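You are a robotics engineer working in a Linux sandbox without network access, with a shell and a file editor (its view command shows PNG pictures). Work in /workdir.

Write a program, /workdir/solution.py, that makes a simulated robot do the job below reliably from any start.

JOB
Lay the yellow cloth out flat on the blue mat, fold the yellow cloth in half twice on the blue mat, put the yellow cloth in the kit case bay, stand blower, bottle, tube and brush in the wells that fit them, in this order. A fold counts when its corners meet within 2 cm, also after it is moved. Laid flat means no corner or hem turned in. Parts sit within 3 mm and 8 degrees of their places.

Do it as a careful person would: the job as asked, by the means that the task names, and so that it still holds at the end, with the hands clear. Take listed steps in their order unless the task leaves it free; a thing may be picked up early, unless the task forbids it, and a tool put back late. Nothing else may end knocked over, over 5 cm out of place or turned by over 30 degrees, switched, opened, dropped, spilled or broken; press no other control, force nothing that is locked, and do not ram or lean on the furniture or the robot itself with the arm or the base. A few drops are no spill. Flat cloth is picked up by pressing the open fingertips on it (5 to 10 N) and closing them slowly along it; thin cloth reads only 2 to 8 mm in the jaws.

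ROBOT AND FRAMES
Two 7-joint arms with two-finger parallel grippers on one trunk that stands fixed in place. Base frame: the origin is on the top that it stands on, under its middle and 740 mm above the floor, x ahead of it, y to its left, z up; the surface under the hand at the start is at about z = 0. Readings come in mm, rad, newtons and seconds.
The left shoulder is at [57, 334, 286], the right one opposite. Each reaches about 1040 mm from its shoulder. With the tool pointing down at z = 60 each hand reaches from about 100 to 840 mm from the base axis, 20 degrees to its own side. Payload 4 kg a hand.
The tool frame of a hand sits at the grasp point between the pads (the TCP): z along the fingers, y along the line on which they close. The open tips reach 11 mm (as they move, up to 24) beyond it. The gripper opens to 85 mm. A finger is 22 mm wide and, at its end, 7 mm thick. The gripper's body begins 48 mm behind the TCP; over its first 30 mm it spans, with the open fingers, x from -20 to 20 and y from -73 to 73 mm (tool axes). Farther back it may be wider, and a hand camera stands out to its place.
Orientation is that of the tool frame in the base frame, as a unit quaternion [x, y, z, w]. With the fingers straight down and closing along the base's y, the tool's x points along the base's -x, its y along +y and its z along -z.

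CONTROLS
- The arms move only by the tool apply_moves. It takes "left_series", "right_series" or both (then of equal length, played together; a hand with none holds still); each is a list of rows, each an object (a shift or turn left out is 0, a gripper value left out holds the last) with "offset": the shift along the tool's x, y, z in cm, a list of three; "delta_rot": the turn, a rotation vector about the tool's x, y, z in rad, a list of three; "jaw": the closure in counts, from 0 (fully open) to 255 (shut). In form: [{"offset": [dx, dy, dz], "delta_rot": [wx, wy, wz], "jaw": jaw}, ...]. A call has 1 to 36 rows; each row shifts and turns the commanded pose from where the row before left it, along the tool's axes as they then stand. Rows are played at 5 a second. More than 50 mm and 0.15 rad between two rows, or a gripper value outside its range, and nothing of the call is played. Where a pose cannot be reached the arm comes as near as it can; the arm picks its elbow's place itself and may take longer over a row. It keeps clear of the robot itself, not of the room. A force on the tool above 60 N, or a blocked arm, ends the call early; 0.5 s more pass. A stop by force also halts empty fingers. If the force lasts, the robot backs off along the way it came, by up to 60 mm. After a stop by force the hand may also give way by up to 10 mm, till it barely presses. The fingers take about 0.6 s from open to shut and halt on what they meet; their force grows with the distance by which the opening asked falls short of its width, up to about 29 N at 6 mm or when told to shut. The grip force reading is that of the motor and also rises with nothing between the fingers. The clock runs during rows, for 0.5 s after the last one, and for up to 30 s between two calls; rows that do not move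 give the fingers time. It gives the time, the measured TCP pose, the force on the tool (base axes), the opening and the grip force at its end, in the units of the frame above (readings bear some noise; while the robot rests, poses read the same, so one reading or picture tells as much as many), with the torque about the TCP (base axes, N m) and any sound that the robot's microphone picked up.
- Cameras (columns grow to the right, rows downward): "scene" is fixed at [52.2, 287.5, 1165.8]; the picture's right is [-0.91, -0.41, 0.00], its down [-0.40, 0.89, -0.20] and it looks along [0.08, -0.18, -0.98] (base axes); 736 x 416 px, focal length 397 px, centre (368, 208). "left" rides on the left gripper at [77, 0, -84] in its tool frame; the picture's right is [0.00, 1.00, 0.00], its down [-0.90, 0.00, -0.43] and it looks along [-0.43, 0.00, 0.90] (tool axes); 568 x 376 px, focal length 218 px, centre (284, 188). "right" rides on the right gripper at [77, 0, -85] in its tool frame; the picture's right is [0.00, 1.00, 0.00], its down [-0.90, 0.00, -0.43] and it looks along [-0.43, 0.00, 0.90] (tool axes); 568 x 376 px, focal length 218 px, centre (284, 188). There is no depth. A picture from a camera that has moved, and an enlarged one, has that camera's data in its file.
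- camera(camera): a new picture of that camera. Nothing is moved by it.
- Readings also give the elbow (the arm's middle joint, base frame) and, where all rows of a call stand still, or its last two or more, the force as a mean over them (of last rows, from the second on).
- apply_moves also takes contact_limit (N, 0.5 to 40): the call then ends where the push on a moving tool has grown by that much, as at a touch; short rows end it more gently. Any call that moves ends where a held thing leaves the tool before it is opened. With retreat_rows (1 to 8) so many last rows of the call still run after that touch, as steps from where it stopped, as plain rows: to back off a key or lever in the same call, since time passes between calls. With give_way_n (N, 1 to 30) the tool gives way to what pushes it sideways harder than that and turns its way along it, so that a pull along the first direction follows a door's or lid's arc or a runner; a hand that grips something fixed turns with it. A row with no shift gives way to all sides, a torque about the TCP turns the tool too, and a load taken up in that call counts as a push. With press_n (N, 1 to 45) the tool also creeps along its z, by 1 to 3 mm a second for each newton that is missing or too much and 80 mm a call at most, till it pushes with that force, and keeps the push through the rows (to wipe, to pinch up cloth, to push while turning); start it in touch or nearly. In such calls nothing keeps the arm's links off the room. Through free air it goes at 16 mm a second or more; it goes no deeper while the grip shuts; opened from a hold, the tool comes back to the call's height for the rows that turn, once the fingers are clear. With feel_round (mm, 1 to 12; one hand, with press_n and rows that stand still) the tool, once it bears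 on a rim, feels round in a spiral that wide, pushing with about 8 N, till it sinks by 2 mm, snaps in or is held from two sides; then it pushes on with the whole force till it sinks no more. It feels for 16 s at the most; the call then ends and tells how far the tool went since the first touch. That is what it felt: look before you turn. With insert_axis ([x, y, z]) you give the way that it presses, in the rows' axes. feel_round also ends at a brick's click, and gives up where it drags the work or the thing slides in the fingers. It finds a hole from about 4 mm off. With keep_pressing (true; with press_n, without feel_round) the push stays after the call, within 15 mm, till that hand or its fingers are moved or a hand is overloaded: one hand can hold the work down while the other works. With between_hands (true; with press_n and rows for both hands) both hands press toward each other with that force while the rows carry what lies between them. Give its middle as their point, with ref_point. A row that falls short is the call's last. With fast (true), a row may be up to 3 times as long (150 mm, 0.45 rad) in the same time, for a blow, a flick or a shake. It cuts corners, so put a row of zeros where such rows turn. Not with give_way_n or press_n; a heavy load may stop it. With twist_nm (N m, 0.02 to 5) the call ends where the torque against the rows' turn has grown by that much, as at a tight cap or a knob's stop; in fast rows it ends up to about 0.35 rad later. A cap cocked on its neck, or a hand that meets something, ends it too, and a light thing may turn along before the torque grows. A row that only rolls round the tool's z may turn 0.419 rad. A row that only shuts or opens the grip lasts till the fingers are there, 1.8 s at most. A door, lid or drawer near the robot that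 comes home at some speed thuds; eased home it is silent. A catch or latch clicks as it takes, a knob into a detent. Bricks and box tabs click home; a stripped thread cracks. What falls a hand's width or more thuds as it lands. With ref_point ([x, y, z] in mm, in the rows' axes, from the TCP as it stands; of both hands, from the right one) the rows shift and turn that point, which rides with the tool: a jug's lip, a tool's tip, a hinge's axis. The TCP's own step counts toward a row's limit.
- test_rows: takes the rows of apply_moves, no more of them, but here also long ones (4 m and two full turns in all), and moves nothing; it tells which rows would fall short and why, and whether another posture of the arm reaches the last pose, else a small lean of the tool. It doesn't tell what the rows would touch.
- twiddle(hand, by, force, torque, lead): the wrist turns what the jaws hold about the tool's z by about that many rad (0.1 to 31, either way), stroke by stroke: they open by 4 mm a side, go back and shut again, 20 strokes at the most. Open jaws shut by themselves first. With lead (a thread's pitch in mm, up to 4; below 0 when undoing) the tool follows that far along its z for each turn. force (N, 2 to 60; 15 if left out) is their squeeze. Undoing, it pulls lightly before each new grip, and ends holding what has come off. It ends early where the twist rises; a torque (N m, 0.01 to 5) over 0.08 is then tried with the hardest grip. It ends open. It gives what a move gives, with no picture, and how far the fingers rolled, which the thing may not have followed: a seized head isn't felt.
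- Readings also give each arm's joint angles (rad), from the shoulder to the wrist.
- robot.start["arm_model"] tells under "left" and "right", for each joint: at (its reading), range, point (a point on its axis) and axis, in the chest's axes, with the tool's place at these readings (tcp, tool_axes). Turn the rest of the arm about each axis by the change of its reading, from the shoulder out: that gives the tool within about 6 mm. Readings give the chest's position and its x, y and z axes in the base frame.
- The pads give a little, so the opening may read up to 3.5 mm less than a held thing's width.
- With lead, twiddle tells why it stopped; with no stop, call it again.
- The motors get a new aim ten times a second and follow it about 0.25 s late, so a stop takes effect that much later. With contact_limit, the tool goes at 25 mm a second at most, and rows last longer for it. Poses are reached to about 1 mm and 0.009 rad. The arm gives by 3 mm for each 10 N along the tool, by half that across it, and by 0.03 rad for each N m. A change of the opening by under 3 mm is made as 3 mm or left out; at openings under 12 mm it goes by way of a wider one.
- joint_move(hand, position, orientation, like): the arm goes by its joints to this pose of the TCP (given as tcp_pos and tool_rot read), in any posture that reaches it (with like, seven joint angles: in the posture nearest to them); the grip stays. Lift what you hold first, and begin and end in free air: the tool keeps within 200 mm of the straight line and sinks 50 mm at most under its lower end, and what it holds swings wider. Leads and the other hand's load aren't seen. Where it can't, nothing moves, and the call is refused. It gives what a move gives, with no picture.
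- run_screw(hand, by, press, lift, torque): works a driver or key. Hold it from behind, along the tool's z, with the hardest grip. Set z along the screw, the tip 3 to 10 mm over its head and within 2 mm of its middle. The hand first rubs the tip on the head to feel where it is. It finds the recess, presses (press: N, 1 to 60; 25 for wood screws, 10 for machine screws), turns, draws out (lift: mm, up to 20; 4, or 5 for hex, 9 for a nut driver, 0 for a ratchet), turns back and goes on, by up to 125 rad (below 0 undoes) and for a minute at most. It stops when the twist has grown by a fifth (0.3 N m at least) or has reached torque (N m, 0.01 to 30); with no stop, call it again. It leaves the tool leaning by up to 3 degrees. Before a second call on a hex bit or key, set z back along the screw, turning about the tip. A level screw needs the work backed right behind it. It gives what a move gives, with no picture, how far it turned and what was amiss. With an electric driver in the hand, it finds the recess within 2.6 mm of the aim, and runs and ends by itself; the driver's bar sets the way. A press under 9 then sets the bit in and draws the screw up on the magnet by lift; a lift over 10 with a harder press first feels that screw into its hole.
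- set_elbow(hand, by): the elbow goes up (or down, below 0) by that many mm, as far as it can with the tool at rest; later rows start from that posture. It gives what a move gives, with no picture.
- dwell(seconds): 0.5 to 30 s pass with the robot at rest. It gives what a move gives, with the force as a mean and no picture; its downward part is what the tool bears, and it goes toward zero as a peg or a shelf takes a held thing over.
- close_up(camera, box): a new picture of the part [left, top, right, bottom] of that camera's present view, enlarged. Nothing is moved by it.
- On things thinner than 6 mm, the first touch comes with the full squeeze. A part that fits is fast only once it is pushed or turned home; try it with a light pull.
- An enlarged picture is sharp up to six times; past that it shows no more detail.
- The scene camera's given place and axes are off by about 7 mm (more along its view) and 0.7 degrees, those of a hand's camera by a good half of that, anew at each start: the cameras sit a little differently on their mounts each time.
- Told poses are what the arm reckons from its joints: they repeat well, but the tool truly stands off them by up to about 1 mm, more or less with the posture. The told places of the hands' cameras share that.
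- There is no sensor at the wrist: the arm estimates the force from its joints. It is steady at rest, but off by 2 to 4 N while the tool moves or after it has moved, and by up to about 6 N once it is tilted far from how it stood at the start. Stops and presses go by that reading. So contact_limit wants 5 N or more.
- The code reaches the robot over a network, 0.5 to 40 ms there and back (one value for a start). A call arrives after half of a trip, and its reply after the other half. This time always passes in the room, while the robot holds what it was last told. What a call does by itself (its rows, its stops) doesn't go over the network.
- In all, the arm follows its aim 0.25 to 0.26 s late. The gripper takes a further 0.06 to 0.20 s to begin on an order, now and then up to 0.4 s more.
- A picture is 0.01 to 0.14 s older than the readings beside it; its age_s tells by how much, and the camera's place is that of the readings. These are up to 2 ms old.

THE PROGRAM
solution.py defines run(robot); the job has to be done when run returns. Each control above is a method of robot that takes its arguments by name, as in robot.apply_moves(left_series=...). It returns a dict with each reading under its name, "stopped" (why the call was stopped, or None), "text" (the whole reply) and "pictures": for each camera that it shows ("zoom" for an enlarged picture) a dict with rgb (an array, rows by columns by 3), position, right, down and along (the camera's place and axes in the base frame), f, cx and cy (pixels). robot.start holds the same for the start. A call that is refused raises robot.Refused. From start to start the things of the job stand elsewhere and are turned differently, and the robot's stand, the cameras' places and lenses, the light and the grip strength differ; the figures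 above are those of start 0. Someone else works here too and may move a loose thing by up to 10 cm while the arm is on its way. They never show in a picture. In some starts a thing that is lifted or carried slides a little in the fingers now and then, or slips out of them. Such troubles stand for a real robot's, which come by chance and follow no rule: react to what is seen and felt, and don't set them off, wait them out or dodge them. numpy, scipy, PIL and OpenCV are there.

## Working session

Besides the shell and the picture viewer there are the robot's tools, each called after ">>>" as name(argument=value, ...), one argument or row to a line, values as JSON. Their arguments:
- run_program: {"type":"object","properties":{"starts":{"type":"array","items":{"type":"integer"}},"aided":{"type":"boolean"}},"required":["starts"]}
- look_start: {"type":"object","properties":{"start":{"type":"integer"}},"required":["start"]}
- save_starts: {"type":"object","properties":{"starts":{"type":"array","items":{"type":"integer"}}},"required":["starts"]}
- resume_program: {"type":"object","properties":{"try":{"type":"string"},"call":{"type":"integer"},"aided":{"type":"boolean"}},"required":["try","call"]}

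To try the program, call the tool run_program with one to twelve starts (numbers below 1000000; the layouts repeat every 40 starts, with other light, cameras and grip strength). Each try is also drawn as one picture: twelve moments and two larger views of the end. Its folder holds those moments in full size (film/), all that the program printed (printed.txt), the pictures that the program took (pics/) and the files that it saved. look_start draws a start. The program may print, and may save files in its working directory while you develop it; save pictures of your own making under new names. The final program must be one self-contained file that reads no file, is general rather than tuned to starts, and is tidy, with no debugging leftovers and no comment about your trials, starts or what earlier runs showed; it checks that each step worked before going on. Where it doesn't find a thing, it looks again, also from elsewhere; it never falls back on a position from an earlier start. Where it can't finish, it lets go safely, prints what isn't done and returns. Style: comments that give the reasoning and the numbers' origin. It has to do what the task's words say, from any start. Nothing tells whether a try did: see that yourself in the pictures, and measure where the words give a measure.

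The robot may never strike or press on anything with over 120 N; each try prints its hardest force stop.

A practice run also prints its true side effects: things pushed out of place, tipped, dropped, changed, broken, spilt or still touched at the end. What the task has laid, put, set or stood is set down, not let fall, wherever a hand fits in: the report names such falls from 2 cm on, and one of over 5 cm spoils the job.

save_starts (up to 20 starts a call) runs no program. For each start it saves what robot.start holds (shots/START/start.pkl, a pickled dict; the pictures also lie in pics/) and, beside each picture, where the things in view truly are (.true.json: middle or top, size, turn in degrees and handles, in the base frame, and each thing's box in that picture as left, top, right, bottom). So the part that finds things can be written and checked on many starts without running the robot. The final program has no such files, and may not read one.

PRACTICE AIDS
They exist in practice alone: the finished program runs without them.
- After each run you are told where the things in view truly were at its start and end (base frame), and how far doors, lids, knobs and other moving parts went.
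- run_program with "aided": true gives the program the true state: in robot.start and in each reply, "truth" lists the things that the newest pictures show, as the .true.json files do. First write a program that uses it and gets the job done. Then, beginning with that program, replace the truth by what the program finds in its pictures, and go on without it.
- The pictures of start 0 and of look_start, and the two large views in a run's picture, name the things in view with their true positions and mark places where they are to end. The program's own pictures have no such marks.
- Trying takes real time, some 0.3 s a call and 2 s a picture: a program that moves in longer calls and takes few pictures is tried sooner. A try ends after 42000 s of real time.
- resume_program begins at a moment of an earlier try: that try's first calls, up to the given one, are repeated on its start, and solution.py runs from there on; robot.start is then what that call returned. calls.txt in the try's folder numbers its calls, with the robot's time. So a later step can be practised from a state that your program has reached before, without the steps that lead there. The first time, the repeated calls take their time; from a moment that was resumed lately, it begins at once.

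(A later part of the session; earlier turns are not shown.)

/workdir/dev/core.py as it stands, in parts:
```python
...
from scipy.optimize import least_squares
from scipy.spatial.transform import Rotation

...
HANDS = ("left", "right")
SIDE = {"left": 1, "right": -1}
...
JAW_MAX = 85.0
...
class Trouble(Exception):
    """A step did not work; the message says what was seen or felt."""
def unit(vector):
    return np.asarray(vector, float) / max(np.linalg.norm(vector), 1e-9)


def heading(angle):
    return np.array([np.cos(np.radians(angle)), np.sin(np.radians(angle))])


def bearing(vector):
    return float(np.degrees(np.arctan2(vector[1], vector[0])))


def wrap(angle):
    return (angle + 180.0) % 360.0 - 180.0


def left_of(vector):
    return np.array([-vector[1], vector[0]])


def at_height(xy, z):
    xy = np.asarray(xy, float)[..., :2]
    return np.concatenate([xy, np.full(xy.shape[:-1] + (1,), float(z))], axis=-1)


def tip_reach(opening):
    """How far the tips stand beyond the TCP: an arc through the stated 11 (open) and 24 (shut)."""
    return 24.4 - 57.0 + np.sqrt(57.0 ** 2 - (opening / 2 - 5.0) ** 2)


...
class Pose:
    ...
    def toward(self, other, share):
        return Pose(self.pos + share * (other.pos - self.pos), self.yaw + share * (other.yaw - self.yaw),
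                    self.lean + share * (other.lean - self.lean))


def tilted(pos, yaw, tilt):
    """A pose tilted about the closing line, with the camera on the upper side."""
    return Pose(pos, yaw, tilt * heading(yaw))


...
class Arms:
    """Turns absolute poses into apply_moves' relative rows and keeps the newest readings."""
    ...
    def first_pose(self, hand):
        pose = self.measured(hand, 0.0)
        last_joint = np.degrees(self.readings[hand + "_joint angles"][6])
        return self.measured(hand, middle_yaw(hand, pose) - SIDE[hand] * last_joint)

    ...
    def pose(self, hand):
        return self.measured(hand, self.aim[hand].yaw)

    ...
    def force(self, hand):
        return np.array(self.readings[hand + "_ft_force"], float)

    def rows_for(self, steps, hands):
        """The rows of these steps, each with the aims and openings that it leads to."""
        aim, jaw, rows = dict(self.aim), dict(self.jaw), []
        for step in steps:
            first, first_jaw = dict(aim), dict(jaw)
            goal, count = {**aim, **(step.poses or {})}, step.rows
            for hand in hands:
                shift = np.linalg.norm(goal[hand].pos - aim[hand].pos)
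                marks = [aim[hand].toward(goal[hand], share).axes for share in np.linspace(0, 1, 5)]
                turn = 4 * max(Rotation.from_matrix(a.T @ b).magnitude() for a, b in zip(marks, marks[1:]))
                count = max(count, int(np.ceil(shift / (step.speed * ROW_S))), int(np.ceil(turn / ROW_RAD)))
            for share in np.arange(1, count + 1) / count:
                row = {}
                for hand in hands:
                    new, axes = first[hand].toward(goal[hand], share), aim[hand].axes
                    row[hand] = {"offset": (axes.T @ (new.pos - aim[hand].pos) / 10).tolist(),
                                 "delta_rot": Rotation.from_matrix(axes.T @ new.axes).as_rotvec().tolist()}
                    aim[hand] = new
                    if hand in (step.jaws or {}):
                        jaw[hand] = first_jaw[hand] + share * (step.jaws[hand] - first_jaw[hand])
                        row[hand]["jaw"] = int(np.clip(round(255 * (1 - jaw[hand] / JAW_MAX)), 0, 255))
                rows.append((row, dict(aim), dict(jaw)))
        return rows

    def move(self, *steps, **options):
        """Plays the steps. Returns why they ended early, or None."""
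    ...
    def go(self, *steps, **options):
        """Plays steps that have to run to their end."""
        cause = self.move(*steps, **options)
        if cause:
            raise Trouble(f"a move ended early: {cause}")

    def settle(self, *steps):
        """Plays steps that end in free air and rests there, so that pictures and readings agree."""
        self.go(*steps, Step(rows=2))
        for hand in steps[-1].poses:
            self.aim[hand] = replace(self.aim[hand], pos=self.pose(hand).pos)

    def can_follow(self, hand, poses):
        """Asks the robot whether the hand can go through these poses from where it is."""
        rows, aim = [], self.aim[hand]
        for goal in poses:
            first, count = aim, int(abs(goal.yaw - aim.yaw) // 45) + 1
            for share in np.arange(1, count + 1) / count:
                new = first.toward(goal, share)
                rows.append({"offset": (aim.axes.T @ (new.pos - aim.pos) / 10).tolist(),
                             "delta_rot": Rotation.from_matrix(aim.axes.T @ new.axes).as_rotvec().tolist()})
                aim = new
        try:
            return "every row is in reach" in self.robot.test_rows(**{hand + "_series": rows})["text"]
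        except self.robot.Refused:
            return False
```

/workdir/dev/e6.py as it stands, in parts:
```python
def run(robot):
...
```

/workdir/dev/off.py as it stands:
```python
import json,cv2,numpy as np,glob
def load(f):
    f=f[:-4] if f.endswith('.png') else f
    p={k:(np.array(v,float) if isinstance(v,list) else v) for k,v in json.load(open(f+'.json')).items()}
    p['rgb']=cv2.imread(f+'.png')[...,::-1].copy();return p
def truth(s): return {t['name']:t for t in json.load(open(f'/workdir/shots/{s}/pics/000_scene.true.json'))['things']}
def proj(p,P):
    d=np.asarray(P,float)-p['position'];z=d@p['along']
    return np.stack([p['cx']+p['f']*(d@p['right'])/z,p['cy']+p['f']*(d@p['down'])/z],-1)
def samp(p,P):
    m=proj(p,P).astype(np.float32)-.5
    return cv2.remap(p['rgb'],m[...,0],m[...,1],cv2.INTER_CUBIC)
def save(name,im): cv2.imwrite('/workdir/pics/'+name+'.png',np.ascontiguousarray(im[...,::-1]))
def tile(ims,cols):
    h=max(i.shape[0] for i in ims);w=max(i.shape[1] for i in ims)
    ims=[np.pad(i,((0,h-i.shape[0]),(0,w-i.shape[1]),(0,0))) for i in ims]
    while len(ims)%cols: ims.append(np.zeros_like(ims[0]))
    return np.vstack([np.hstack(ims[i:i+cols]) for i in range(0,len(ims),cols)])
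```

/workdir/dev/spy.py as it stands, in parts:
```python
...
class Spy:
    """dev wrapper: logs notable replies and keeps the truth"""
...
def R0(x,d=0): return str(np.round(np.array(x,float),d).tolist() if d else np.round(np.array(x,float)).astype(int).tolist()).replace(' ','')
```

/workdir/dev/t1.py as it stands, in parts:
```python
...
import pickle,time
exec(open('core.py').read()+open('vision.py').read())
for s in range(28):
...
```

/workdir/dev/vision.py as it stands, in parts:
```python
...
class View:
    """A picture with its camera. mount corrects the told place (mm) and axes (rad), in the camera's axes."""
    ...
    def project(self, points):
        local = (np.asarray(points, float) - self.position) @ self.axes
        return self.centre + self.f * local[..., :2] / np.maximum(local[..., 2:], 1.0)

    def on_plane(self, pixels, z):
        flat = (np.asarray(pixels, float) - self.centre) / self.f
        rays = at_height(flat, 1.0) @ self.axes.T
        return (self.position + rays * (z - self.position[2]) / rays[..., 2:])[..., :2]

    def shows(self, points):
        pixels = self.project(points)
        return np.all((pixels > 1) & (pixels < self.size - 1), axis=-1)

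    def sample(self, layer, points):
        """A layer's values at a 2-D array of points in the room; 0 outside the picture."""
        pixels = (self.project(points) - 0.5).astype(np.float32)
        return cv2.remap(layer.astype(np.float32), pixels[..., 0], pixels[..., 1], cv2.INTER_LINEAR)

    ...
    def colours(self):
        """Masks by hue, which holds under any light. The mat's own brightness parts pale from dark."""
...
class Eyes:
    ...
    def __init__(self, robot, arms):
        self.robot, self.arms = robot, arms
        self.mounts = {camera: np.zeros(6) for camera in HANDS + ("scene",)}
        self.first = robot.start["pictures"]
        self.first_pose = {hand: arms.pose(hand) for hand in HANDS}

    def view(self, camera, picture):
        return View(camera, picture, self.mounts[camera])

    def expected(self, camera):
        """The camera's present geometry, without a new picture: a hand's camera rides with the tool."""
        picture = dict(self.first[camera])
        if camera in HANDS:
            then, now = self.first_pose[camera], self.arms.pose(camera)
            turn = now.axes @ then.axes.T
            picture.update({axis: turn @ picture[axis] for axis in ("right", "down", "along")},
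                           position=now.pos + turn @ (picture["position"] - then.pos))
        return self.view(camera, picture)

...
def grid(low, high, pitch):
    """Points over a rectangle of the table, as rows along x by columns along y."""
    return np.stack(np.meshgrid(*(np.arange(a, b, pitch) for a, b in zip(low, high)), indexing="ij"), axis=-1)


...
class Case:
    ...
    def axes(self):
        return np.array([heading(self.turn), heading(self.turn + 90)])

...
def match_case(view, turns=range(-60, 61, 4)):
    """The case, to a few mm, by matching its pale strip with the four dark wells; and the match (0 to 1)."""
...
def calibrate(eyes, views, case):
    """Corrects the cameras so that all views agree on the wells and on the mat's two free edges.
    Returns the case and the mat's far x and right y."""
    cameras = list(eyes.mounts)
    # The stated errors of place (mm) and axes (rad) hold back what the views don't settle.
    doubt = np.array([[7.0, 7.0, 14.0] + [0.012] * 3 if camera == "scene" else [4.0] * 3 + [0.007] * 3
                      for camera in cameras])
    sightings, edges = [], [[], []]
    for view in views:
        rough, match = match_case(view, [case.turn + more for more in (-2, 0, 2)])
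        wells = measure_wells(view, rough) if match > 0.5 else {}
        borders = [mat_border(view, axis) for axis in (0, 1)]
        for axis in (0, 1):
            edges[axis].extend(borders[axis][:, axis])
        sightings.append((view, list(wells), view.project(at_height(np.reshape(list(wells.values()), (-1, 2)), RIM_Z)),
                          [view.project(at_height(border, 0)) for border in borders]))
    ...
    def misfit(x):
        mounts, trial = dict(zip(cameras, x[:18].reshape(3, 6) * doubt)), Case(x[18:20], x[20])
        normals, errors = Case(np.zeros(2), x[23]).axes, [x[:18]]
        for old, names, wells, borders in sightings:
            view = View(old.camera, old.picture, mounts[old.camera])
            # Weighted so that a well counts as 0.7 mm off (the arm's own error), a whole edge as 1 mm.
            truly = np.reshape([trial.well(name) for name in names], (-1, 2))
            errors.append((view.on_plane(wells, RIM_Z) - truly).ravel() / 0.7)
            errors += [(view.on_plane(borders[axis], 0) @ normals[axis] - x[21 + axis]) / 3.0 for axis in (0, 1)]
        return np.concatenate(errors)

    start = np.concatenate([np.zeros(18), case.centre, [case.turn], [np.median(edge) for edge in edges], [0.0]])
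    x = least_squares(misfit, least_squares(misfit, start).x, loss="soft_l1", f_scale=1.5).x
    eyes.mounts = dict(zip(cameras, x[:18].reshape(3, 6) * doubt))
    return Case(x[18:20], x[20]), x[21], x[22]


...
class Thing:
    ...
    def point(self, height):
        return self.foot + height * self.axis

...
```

```bash
cd /workdir/dev; cat > outline.py <<'EOF'
# ---------------------------------------------------------------- the cloth's outline

CLOTH = 300.0  # its side, measured when it lies flat


@dataclass(frozen=True, eq=False)
class Edge:
    """A straight stretch of the outline, with the cloth on its left."""
    start: np.ndarray
    end: np.ndarray

    @property
    def length(self):
        return float(np.linalg.norm(self.end - self.start))

    @property
    def along(self):
        return unit(self.end - self.start)

    @property
    def inward(self):
        return left_of(self.along)


@dataclass(frozen=True, eq=False)
class Corner:
    """Where two straight stretches meet; gap is how far the outline stays short of that point."""
    tip: np.ndarray
    before: Edge
    after: Edge
    gap: float

    @property
    def angle(self):
        return 180.0 - wrap(bearing(self.after.along) - bearing(self.before.along))

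    @property
    def inward(self):
        return unit(self.after.along - self.before.along)


def fit_line(points):
    middle = points.mean(axis=0)
    along = np.linalg.svd(points - middle, full_matrices=False)[2][0]
    return middle, along * np.sign(along @ (points[-1] - points[0]))


class Outline:
    """The cloth's footprint. Raised folds seem to cover more than they do, each view in another
    direction, so a spot counts only if all views that show it are yellow there."""

    def __init__(self, views, low, high):
        points = at_height(grid(low, high, 1.0), 1.0)
        seen = np.array([view.shows(points) & view.clear_of_hand(points) for view in views])
        yellow = np.array([view.sample(view.colours["yellow"], points) for view in views])
        cover = np.where(seen, yellow, 1.0).min(axis=0) * seen.any(axis=0)
        labels, count = ndimage.label(ndimage.binary_opening(cover > 0.5, iterations=1))
        if count == 0 or np.bincount(labels.ravel())[1:].max() < 3000:
            raise Trouble("the yellow cloth wasn't found")
        self.mask = ndimage.binary_fill_holes(labels == 1 + np.argmax(np.bincount(labels.ravel())[1:]))
        self.views, self.low, self.area = views, np.array(low, float), float(self.mask.sum())
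        self.middle = self.low + np.argwhere(self.mask).mean(axis=0)
        contours, _ = cv2.findContours(self.mask.astype(np.uint8), cv2.RETR_EXTERNAL, cv2.CHAIN_APPROX_NONE)
        line = ndimage.gaussian_filter1d(max(contours, key=len)[:, 0, ::-1] + self.low, 1.5, axis=0, mode="wrap")
        if cv2.contourArea(line.astype(np.float32), oriented=True) < 0:
            line = line[::-1]
        line = np.vstack([line, line[:1]])
        way = np.concatenate([[0], np.cumsum(np.linalg.norm(np.diff(line, axis=0), axis=1))])
        self.line = np.column_stack([np.interp(np.arange(0, way[-1], 1.0), way, line[:, axis]) for axis in (0, 1)])

    def covers(self, xy):
        cells = np.round(np.asarray(xy) - self.low).astype(int)
        inside = np.all((cells >= 0) & (cells < self.mask.shape), axis=-1)
        cells = np.clip(cells, 0, np.array(self.mask.shape) - 1)
        return inside & self.mask[cells[..., 0], cells[..., 1]]

    def run_from(self, index, way):
        """The outline from a tip on, forward (way 1) or back (-1), for as long as it is straight."""
        points = self.line[(index + way * np.arange(5, 330)) % len(self.line)]
        for count in range(16, len(points), 4):
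            middle, along = fit_line(points[:count])
            if np.abs((points[:count] - middle) @ left_of(along)).max() > 1.5 + 0.015 * count:
                return points[:max(count - 8, 12)]
        return points

    @cached_property
    def corners(self):
        """The outline's sharp outward bends."""
        back, ahead = self.line - np.roll(self.line, 12, axis=0), np.roll(self.line, -12, axis=0) - self.line
        bend = wrap(np.degrees(np.arctan2(ahead[:, 1], ahead[:, 0]) - np.arctan2(back[:, 1], back[:, 0])))
        peaks = (bend > 35) & (bend == ndimage.maximum_filter1d(bend, 21, mode="wrap"))
        corners = []
        for index in np.flatnonzero(peaks):
            runs = [self.run_from(index, way) for way in (-1, 1)]
            # Near the tip an edge is followed more closely than by the line through all of it.
            (p, u), (q, v) = (fit_line(run[:40]) for run in runs)
            if abs(u @ left_of(v)) > 0.3:
                tip = p + u * ((q - p) @ left_of(v)) / (u @ left_of(v))
                corners.append(Corner(tip, Edge(runs[0][-1], tip), Edge(tip, runs[1][-1]),
                                      float(np.linalg.norm(self.line - tip, axis=1).min())))
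        return corners
EOF
python3 - <<'EOF'
import re
s=open('vision.py').read()
s=s.replace('''    def sample(self, layer, points):''','''    def clear_of_hand(self, points):
        """Whether the open fingers leave these points in sight: their tips begin 0.16 below the axis."""
        slopes = (self.project(points) - self.centre) / self.f
        return (slopes[..., 1] < 0.13) | (np.abs(slopes[..., 0]) < 0.28) & (slopes[..., 1] < 0.65)

    def sample(self, layer, points):''')
s=s.replace('''        self.mounts = {camera: np.zeros(6) for camera in HANDS + ("scene",)}''','''        self.mounts = {hand: np.zeros(6) for hand in HANDS}''')
s=s.replace('''        if camera in HANDS:
            then, now = self.first_pose[camera], self.arms.pose(camera)
            turn = now.axes @ then.axes.T
            picture.update({axis: turn @ picture[axis] for axis in ("right", "down", "along")},
                           position=now.pos + turn @ (picture["position"] - then.pos))
''','''        then, now = self.first_pose[camera], self.arms.pose(camera)
        turn = now.axes @ then.axes.T
        picture.update({axis: turn @ picture[axis] for axis in ("right", "down", "along")},
                       position=now.pos + turn @ (picture["position"] - then.pos))
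''')
s=s.replace('''    cameras = list(eyes.mounts)
    # The stated errors of place (mm) and axes (rad) hold back what the views don't settle.
    doubt = np.array([[7.0, 7.0, 14.0] + [0.012] * 3 if camera == "scene" else [4.0] * 3 + [0.007] * 3
                      for camera in cameras])
''','''    # The stated errors of place (mm) and axes (rad) hold back what the views don't settle.
    doubt = np.array([4.0] * 3 + [0.007] * 3)
''')
s=s.replace("dict(zip(cameras, x[:18].reshape(3, 6) * doubt))","dict(zip(HANDS, x[:12].reshape(2, 6) * doubt))").replace("x[18:20], x[20]","x[12:14], x[14]").replace("x[23]).axes, [x[:18]]","x[17]).axes, [x[:12]]").replace("x[21 + axis]","x[15 + axis]").replace("np.zeros(18)","np.zeros(12)").replace("x[21], x[22]","x[15], x[16]")
open('vision.py','w').write(s)
EOF
cat >> off.py <<'EOF'
def code(*names):
    g={'__name__':'__main__'}
    exec('\n'.join(open(f'/workdir/dev/{n}.py').read() for n in names),g);return g
def draw_outline(G,o,half=190,scale=1.5,k=0,centre=None):
    c=o.middle if centre is None else centre
    pts=G['grid'](c-half,c+half,1/scale)[::-1,::-1]
    im=np.ascontiguousarray(samp(dict(position=o.views[k].position,right=o.views[k].axes[:,0],down=o.views[k].axes[:,1],along=o.views[k].axes[:,2],f=o.views[k].f,cx=o.views[k].centre[0],cy=o.views[k].centre[1],rgb=o.views[k].picture['rgb']),G['at_height'](pts,1)))
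    px=lambda p:tuple(int(round(v)) for v in((pts[0,0]-p)*scale)[::-1])
    for p in o.line[::2]: cv2.circle(im,px(p),0,(255,255,255),1)
    for q in o.corners:
        good=abs(q.angle-90)<15
        for e in(q.before,q.after): cv2.line(im,px(e.start),px(e.end),(255,0,0) if good else (0,255,0),1)
        cv2.putText(im,f'{q.angle:.0f} {q.before.length:.0f}/{q.after.length:.0f}',px(q.tip),0,.4,(255,255,255),1)
    return im,px
EOF
cat > t2.py <<'EOF'
from off import *
import pickle,types
G=code('core','vision','outline');globals().update({k:v for k,v in G.items() if not k.startswith('__')})
ims=[];M={}
for s in[0,2,5,7,8,11,12,15,16,17,18,21]:
    P=[load(f) for f in sorted(glob.glob(f'../runs/009_start{s}/pics/*.png'))][3:]
    P=[p for p in P if p['position'][2]<900]
    names='LRLRLLRLLRRRRRLLRR';assert len(P)==len(names)
    V=[View(dict(L='left',R='right')[n],p,np.zeros(6)) for n,p in zip(names,P)]
    case,m=max((match_case(v) for v in V[:2]),key=lambda r:r[1])
    e=types.SimpleNamespace();case,far,right=calibrate(e,V[:14],case);T=truth(s)
    print(s,round(m,2),np.round(case.centre-T['kit case']['centre'][:2],1),round(case.turn,2),round(far-case.centre[0],1),round(right-case.centre[1],1),{c:np.round(m*[1,1,1,1e3,1e3,1e3]).astype(int).tolist() for c,m in e.mounts.items()})
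    V=[View(v.camera,v.picture,e.mounts[v.camera]) for v in V];M[s]=(e.mounts,case.centre,far,right)
    o=Outline([V[14],V[16]],(40,-300),(560,300))
    im,px=draw_outline(G,o,150,1.5)
    for c in T['yellow cloth']['own_corners']: cv2.circle(im,px(np.array(c[:2])),3,(255,0,255),1)
    ims.append(im)
pickle.dump(M,open('m009.pkl','wb'))
save('a',tile(ims,4))
EOF
python3 t2.py
```

```text
0 0.92 [-0.3  0.4] 0.61 186.0 -737.3 {'left': [-3, -2, 8, -12, 6, -4], 'right': [-1, -1, 0, 5, -2, -13]}
2 0.92 [0.1 1. ] 0.19 186.6 -732.7 {'left': [2, -4, -1, -3, 4, 5], 'right': [1, -3, -6, 0, 2, -2]}
5 0.92 [0.4 1.8] 0.01 185.4 -731.6 {'left': [-3, 3, -4, 3, 2, -7], 'right': [4, 2, -1, -6, -1, 4]}
7 0.93 [0.3 1.7] -0.02 186.2 -733.4 {'left': [1, 0, -4, 7, 1, -8], 'right': [0, -1, 1, 0, -7, 3]}
8 0.94 [1.4 0.9] 0.02 185.8 -732.7 {'left': [1, -1, -1, -9, 2, -8], 'right': [-1, 3, -3, 5, 8, -3]}
11 0.95 [0.9 0.3] 0.14 185.7 -732.0 {'left': [5, 1, -5, -2, 1, -8], 'right': [-1, 3, 0, 0, -2, -1]}
12 0.92 [1.  0.9] 0.12 187.1 -733.2 {'left': [-5, 1, 1, -6, 2, -3], 'right': [1, -3, 1, 2, 3, -4]}
15 0.94 [ 0.7 -0.8] 0.08 186.4 -734.2 {'left': [-1, -5, -1, 1, 5, -1], 'right': [0, 2, -10, 1, -6, -1]}
16 0.96 [ 1.4 -0.5] 0.24 185.4 -732.3 {'left': [-4, -4, 2, -7, 14, 2], 'right': [6, 2, 1, -2, -8, -6]}
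17 0.91 [ 0.3 -0.1] 0.11 185.6 -733.8 {'left': [1, -1, 0, -4, 5, -3], 'right': [7, 0, 8, 0, -2, 1]}
18 0.92 [0.6 1. ] -0.06 186.2 -732.0 {'left': [-4, -2, 3, -5, 3, -6], 'right': [5, 0, -2, 2, -7, 12]}
21 0.95 [-0.8  0.5] 0.18 186.4 -732.6 {'left': [-3, 3, -6, -3, 3, -5], 'right': [-2, -1, 4, -2, 2, -5]}
```

View /workdir/pics/a.png

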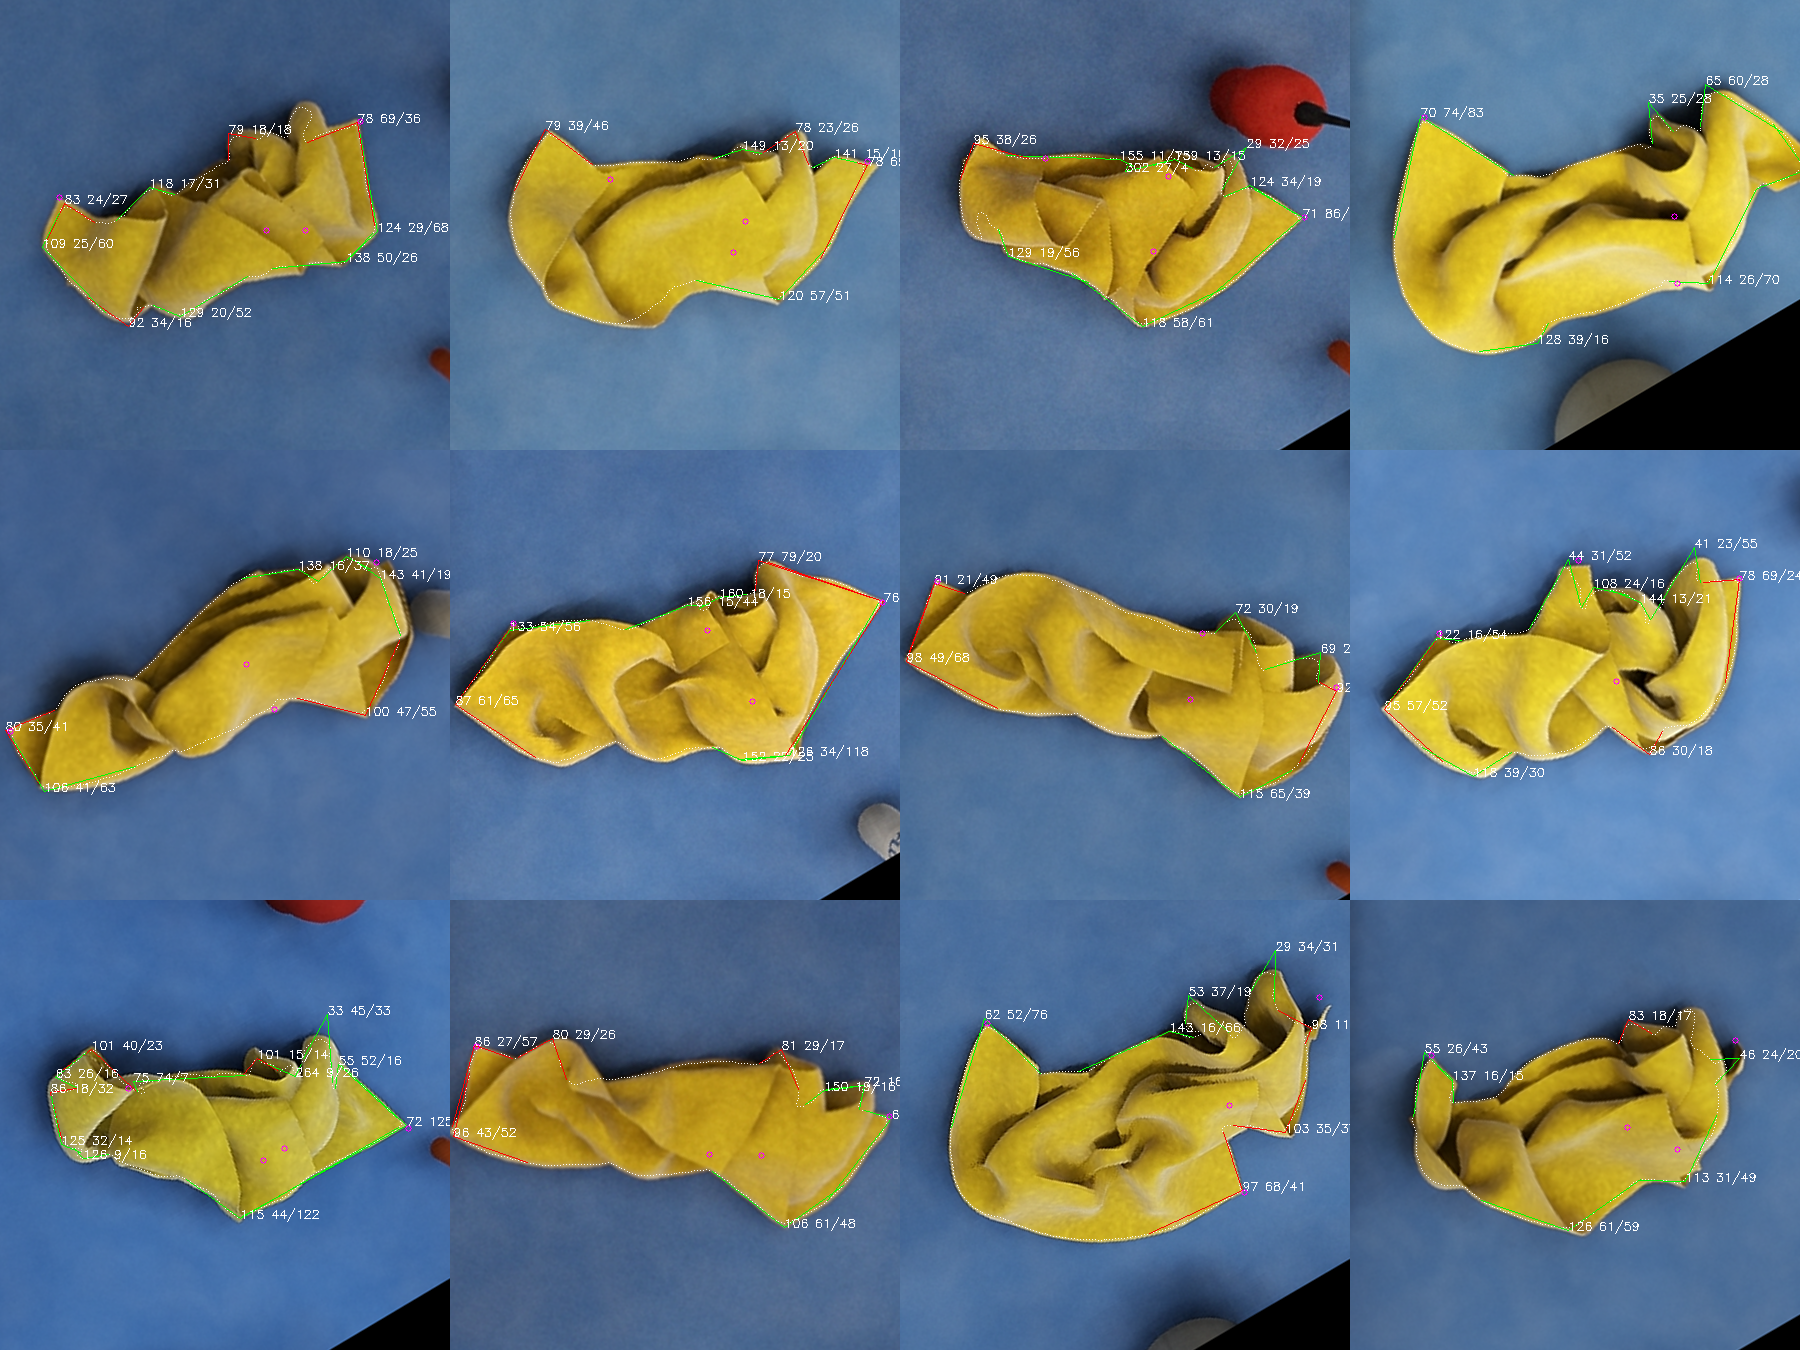

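```bash
cd /workdir/dev; python3 - <<'EOF'
s=open('core.py').read()
a=s.index('    def can_follow(')
s=s[:a]+'''    def can_follow(self, way):
        """Asks the robot whether the hands can go through these poses from where they are."""
        aim, series = dict(self.aim), {hand: [] for hand in HANDS if any(hand in poses for poses in way)}
        for poses in way:
            first, goal = dict(aim), {**aim, **poses}
            count = int(max(abs(goal[hand].yaw - aim[hand].yaw) for hand in series) // 60) + 1
            for share, hand in itertools.product(np.arange(1, count + 1) / count, series):
                new = first[hand].toward(goal[hand], share)
                series[hand].append(row_between(aim[hand], new))
                aim[hand] = new
        try:
            text = self.robot.test_rows(**{hand + "_series": rows for hand, rows in series.items()})["text"]
        except self.robot.Refused:
            return False
        return text.count("every row is in reach") == len(series)
'''
s=s.replace('''                    new, axes = first[hand].toward(goal[hand], share), aim[hand].axes
                    row[hand] = {"offset": (axes.T @ (new.pos - aim[hand].pos) / 10).tolist(),
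                                 "delta_rot": Rotation.from_matrix(axes.T @ new.axes).as_rotvec().tolist()}
                    aim[hand] = new
''','''                    new = first[hand].toward(goal[hand], share)
                    row[hand], aim[hand] = row_between(aim[hand], new), new
''')
s=s.replace('''@dataclass
class Step:''','''def row_between(old, new):
    return {"offset": (old.axes.T @ (new.pos - old.pos) / 10).tolist(),
            "delta_rot": Rotation.from_matrix(old.axes.T @ new.axes).as_rotvec().tolist()}


def hand_balls(pose, opening):
    """The hand and wrist as balls (middles, radii), measured in the other hand's pictures."""
    finger = [(x, side * (opening / 2 + 3.5), tip_reach(opening) - back, 5.5)
              for x in (-6, 6) for back in (5.5, 15, 25, 35) for side in (-1, 1)]
    links = [(0, side * y, z, radius) for side in (-1, 1)
             for y, z, radius in ((opening / 2 + 14, -20, 17), (opening / 4 + 30, -45, 21), (46, -68, 23))]
    body = [(0, 0, -70, 32), (0, 0, -110, 42), (82, 0, -98, 27), (50, 0, -100, 24), (-34, 0, -98, 27),
            (52, 25, -148, 33), (52, -25, -148, 33)] + [(0, 0, z, 52) for z in range(-160, -320, -50)]
    balls = np.array(finger + links + body, float)
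    return pose.pos + balls[:, :3] @ pose.axes.T, balls[:, 3]


def gap_between(first, second):
    """The least gap between two sets of balls."""
    return float(np.min(cdist(first[0], second[0]) - first[1][:, None] - second[1]))


def hands_clear(poses, opening=JAW_MAX):
    """Whether the hands keep apart. The robot itself holds the wrists, 178 behind the TCP, 130 apart."""
    wrists = [poses[hand].pos - 178 * poses[hand].axes[:, 2] for hand in HANDS]
    return (np.linalg.norm(wrists[0] - wrists[1]) > 145
            and gap_between(*(hand_balls(poses[hand], opening) for hand in HANDS)) > 6)


def along_way(first, last, pitch=40.0):
    """Both hands' poses along a straight stretch, about pitch mm (or half as many degrees) apart."""
    length = max(max(np.linalg.norm(last[hand].pos - first[hand].pos), 2 * abs(last[hand].yaw - first[hand].yaw))
                 for hand in last)
    return [{**first, **{hand: first[hand].toward(last[hand], share) for hand in last}}
            for share in np.linspace(0, 1, int(length / pitch) + 2)[1:]]


@dataclass
class Step:''')
s=s.replace("    @property\n    def axes(self):\n        lean =","    @cached_property\n    def axes(self):\n        lean =")
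s=s.replace("from scipy.spatial.transform","from scipy.spatial.distance import cdist\nfrom scipy.spatial.transform")
open('core.py','w').write(s)
s=open('survey.py').read()
open('survey.py','w').write(s)
EOF
cat > probe.py <<'EOF'
def run(robot):
    r=Spy(robot);a=Arms(r)
    z={'offset':[0,0,0],'delta_rot':[0,0,0]}
    print(r.test_rows(left_series=[z,z],right_series=[z,z])['text'])
    print(r.test_rows(left_series=[z,dict(z,offset=[0,-17,0]),dict(z,offset=[0,-17,0])],right_series=[z,z,z])['text'])
    print(r.test_rows(left_series=[z,dict(z,offset=[-90,0,0])],right_series=[z,z])['text'])
    def at(d,t,th=90,x=420,z=150): return {h:tilted([*(np.array([x,0])+SIDE[h]*d/2*heading(th)),z],th-90+SIDE[h]*90,t) for h in HANDS}
    def el(): return [R0(a.readings[h+'_elbow']) for h in HANDS]
    for t in(20,30,40):
        a.go(Step(at(300,t)))
        for d in(160,130,100,80,60):
            c=a.move(Step(at(d,t),{h:30 for h in HANDS},speed=100),Step(rows=2));print(t,d,hands_clear(at(d,t),30),R0(a.pose('left').pos-a.pose('right').pos),R0(a.force('left')),c,end=' | ')
            if c or np.linalg.norm(a.pose('left').pos-a.pose('right').pos)>d+5: break
        print(el())
    a.go(Step(at(100,35)))
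    for th in(45,0,45,90,135,180):
        c=a.move(Step(at(100,35,th)),Step(rows=2));print(th,R0(a.pose('left').pos-at(100,35,th)['left'].pos),R0(a.pose('right').pos-at(100,35,th)['right'].pos),c,el())
EOF
../mk core spy probe
```

```text
(no output)
```

>>> run_program(
  starts=[6],
  aided=true,
)

```text
start 6: the program ran to its end; ended at 40 s after 27 calls; force stops 0; side effects: none; picture: runs/010_start6/film.png
truly, at the start (base frame, mm): yellow cloth middle [315.0, 42.0, 19.0], its own corners [[336.0, -80.0, 13.0], [301.0, 7.0, 1.0], [380.0, 123.0, 1.0], [253.0, 9.0, 11.0]], 22% lying open; blue mat top [235.0, 60.0, 0.0], turned 90.0 degrees; kit case bay top [377.0, 360.0, 4.0], turned 90.0 degrees; air blower middle [221.0, -201.0, 58.0], turned -140.0 degrees; lens fluid bottle middle [385.0, -224.0, 40.0], turned -7.0 degrees; swab tube middle [321.0, -176.0, 40.0], turned 85.0 degrees; lens brush middle [290.0, -248.0, 37.0], turned 128.0 degrees; kit case middle [345.0, 360.0, 14.0], turned 90.0 degrees
truly, at the end (base frame, mm): yellow cloth middle [315.0, 42.0, 19.0], its own corners [[336.0, -80.0, 13.0], [301.0, 7.0, 1.0], [380.0, 123.0, 1.0], [253.0, 9.0, 11.0]], 22% lying open; blue mat top [235.0, 60.0, 0.0], turned 90.0 degrees; kit case bay top [377.0, 360.0, 4.0], turned 90.0 degrees; air blower middle [221.0, -201.0, 58.0], turned -140.0 degrees; lens fluid bottle middle [385.0, -224.0, 40.0], turned -7.0 degrees; swab tube middle [321.0, -176.0, 40.0], turned 85.0 degrees; lens brush middle [290.0, -248.0, 37.0], turned 128.0 degrees; kit case middle [345.0, 360.0, 14.0], turned 90.0 degrees
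every row is in reach
every row is in reach
left hand would fall short: row 2 (row 2: joint 4, 7 at its end (1 is at the shoulder); short by 671.0 mm and 0.0 rad; no clear posture reaches the last pose from here)
20 160 True [0,160,0] [0,0,1] None | 20 130 False [-1,130,0] [-1,0,0] None | 20 100 False [-1,104,0] [0,5,1] None | 20 80 False [-1,94,0] [0,22,3] None | ['[292,378,634]', '[272,-346,649]']
30 160 True [0,160,-1] [0,0,2] None | 30 130 True [0,130,0] [0,1,0] None | 30 100 False [0,99,0] [-1,2,1] None | 30 80 False [0,79,0] [-1,0,1] None | 30 60 False [0,63,0] [1,4,0] None | ['[309,403,617]', '[294,-380,632]']
40 160 True [-1,160,1] [0,1,1] None | 40 130 True [0,131,0] [0,1,2] None | 40 100 True [-1,100,-1] [-1,0,2] None | 40 80 True [0,81,0] [0,0,2] None | 40 60 True [0,60,0] [0,-1,1] None | ['[330,459,582]', '[319,-436,601]']
45 [0,1,0] [0,0,1] None ['[416,412,496]', '[201,-298,681]']
0 [-1,0,0] [0,0,0] None ['[449,245,422]', '[145,-170,666]']
45 [0,1,0] [1,0,0] None ['[415,413,496]', '[203,-300,681]']
90 [0,1,0] [1,0,0] None ['[312,447,602]', '[301,-422,618]']
135 [-1,0,0] [0,0,0] None ['[185,281,685]', '[399,-384,530]']
180 [0,0,0] [0,1,0] None ['[-13,90,624]', '[440,-232,439]']
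```

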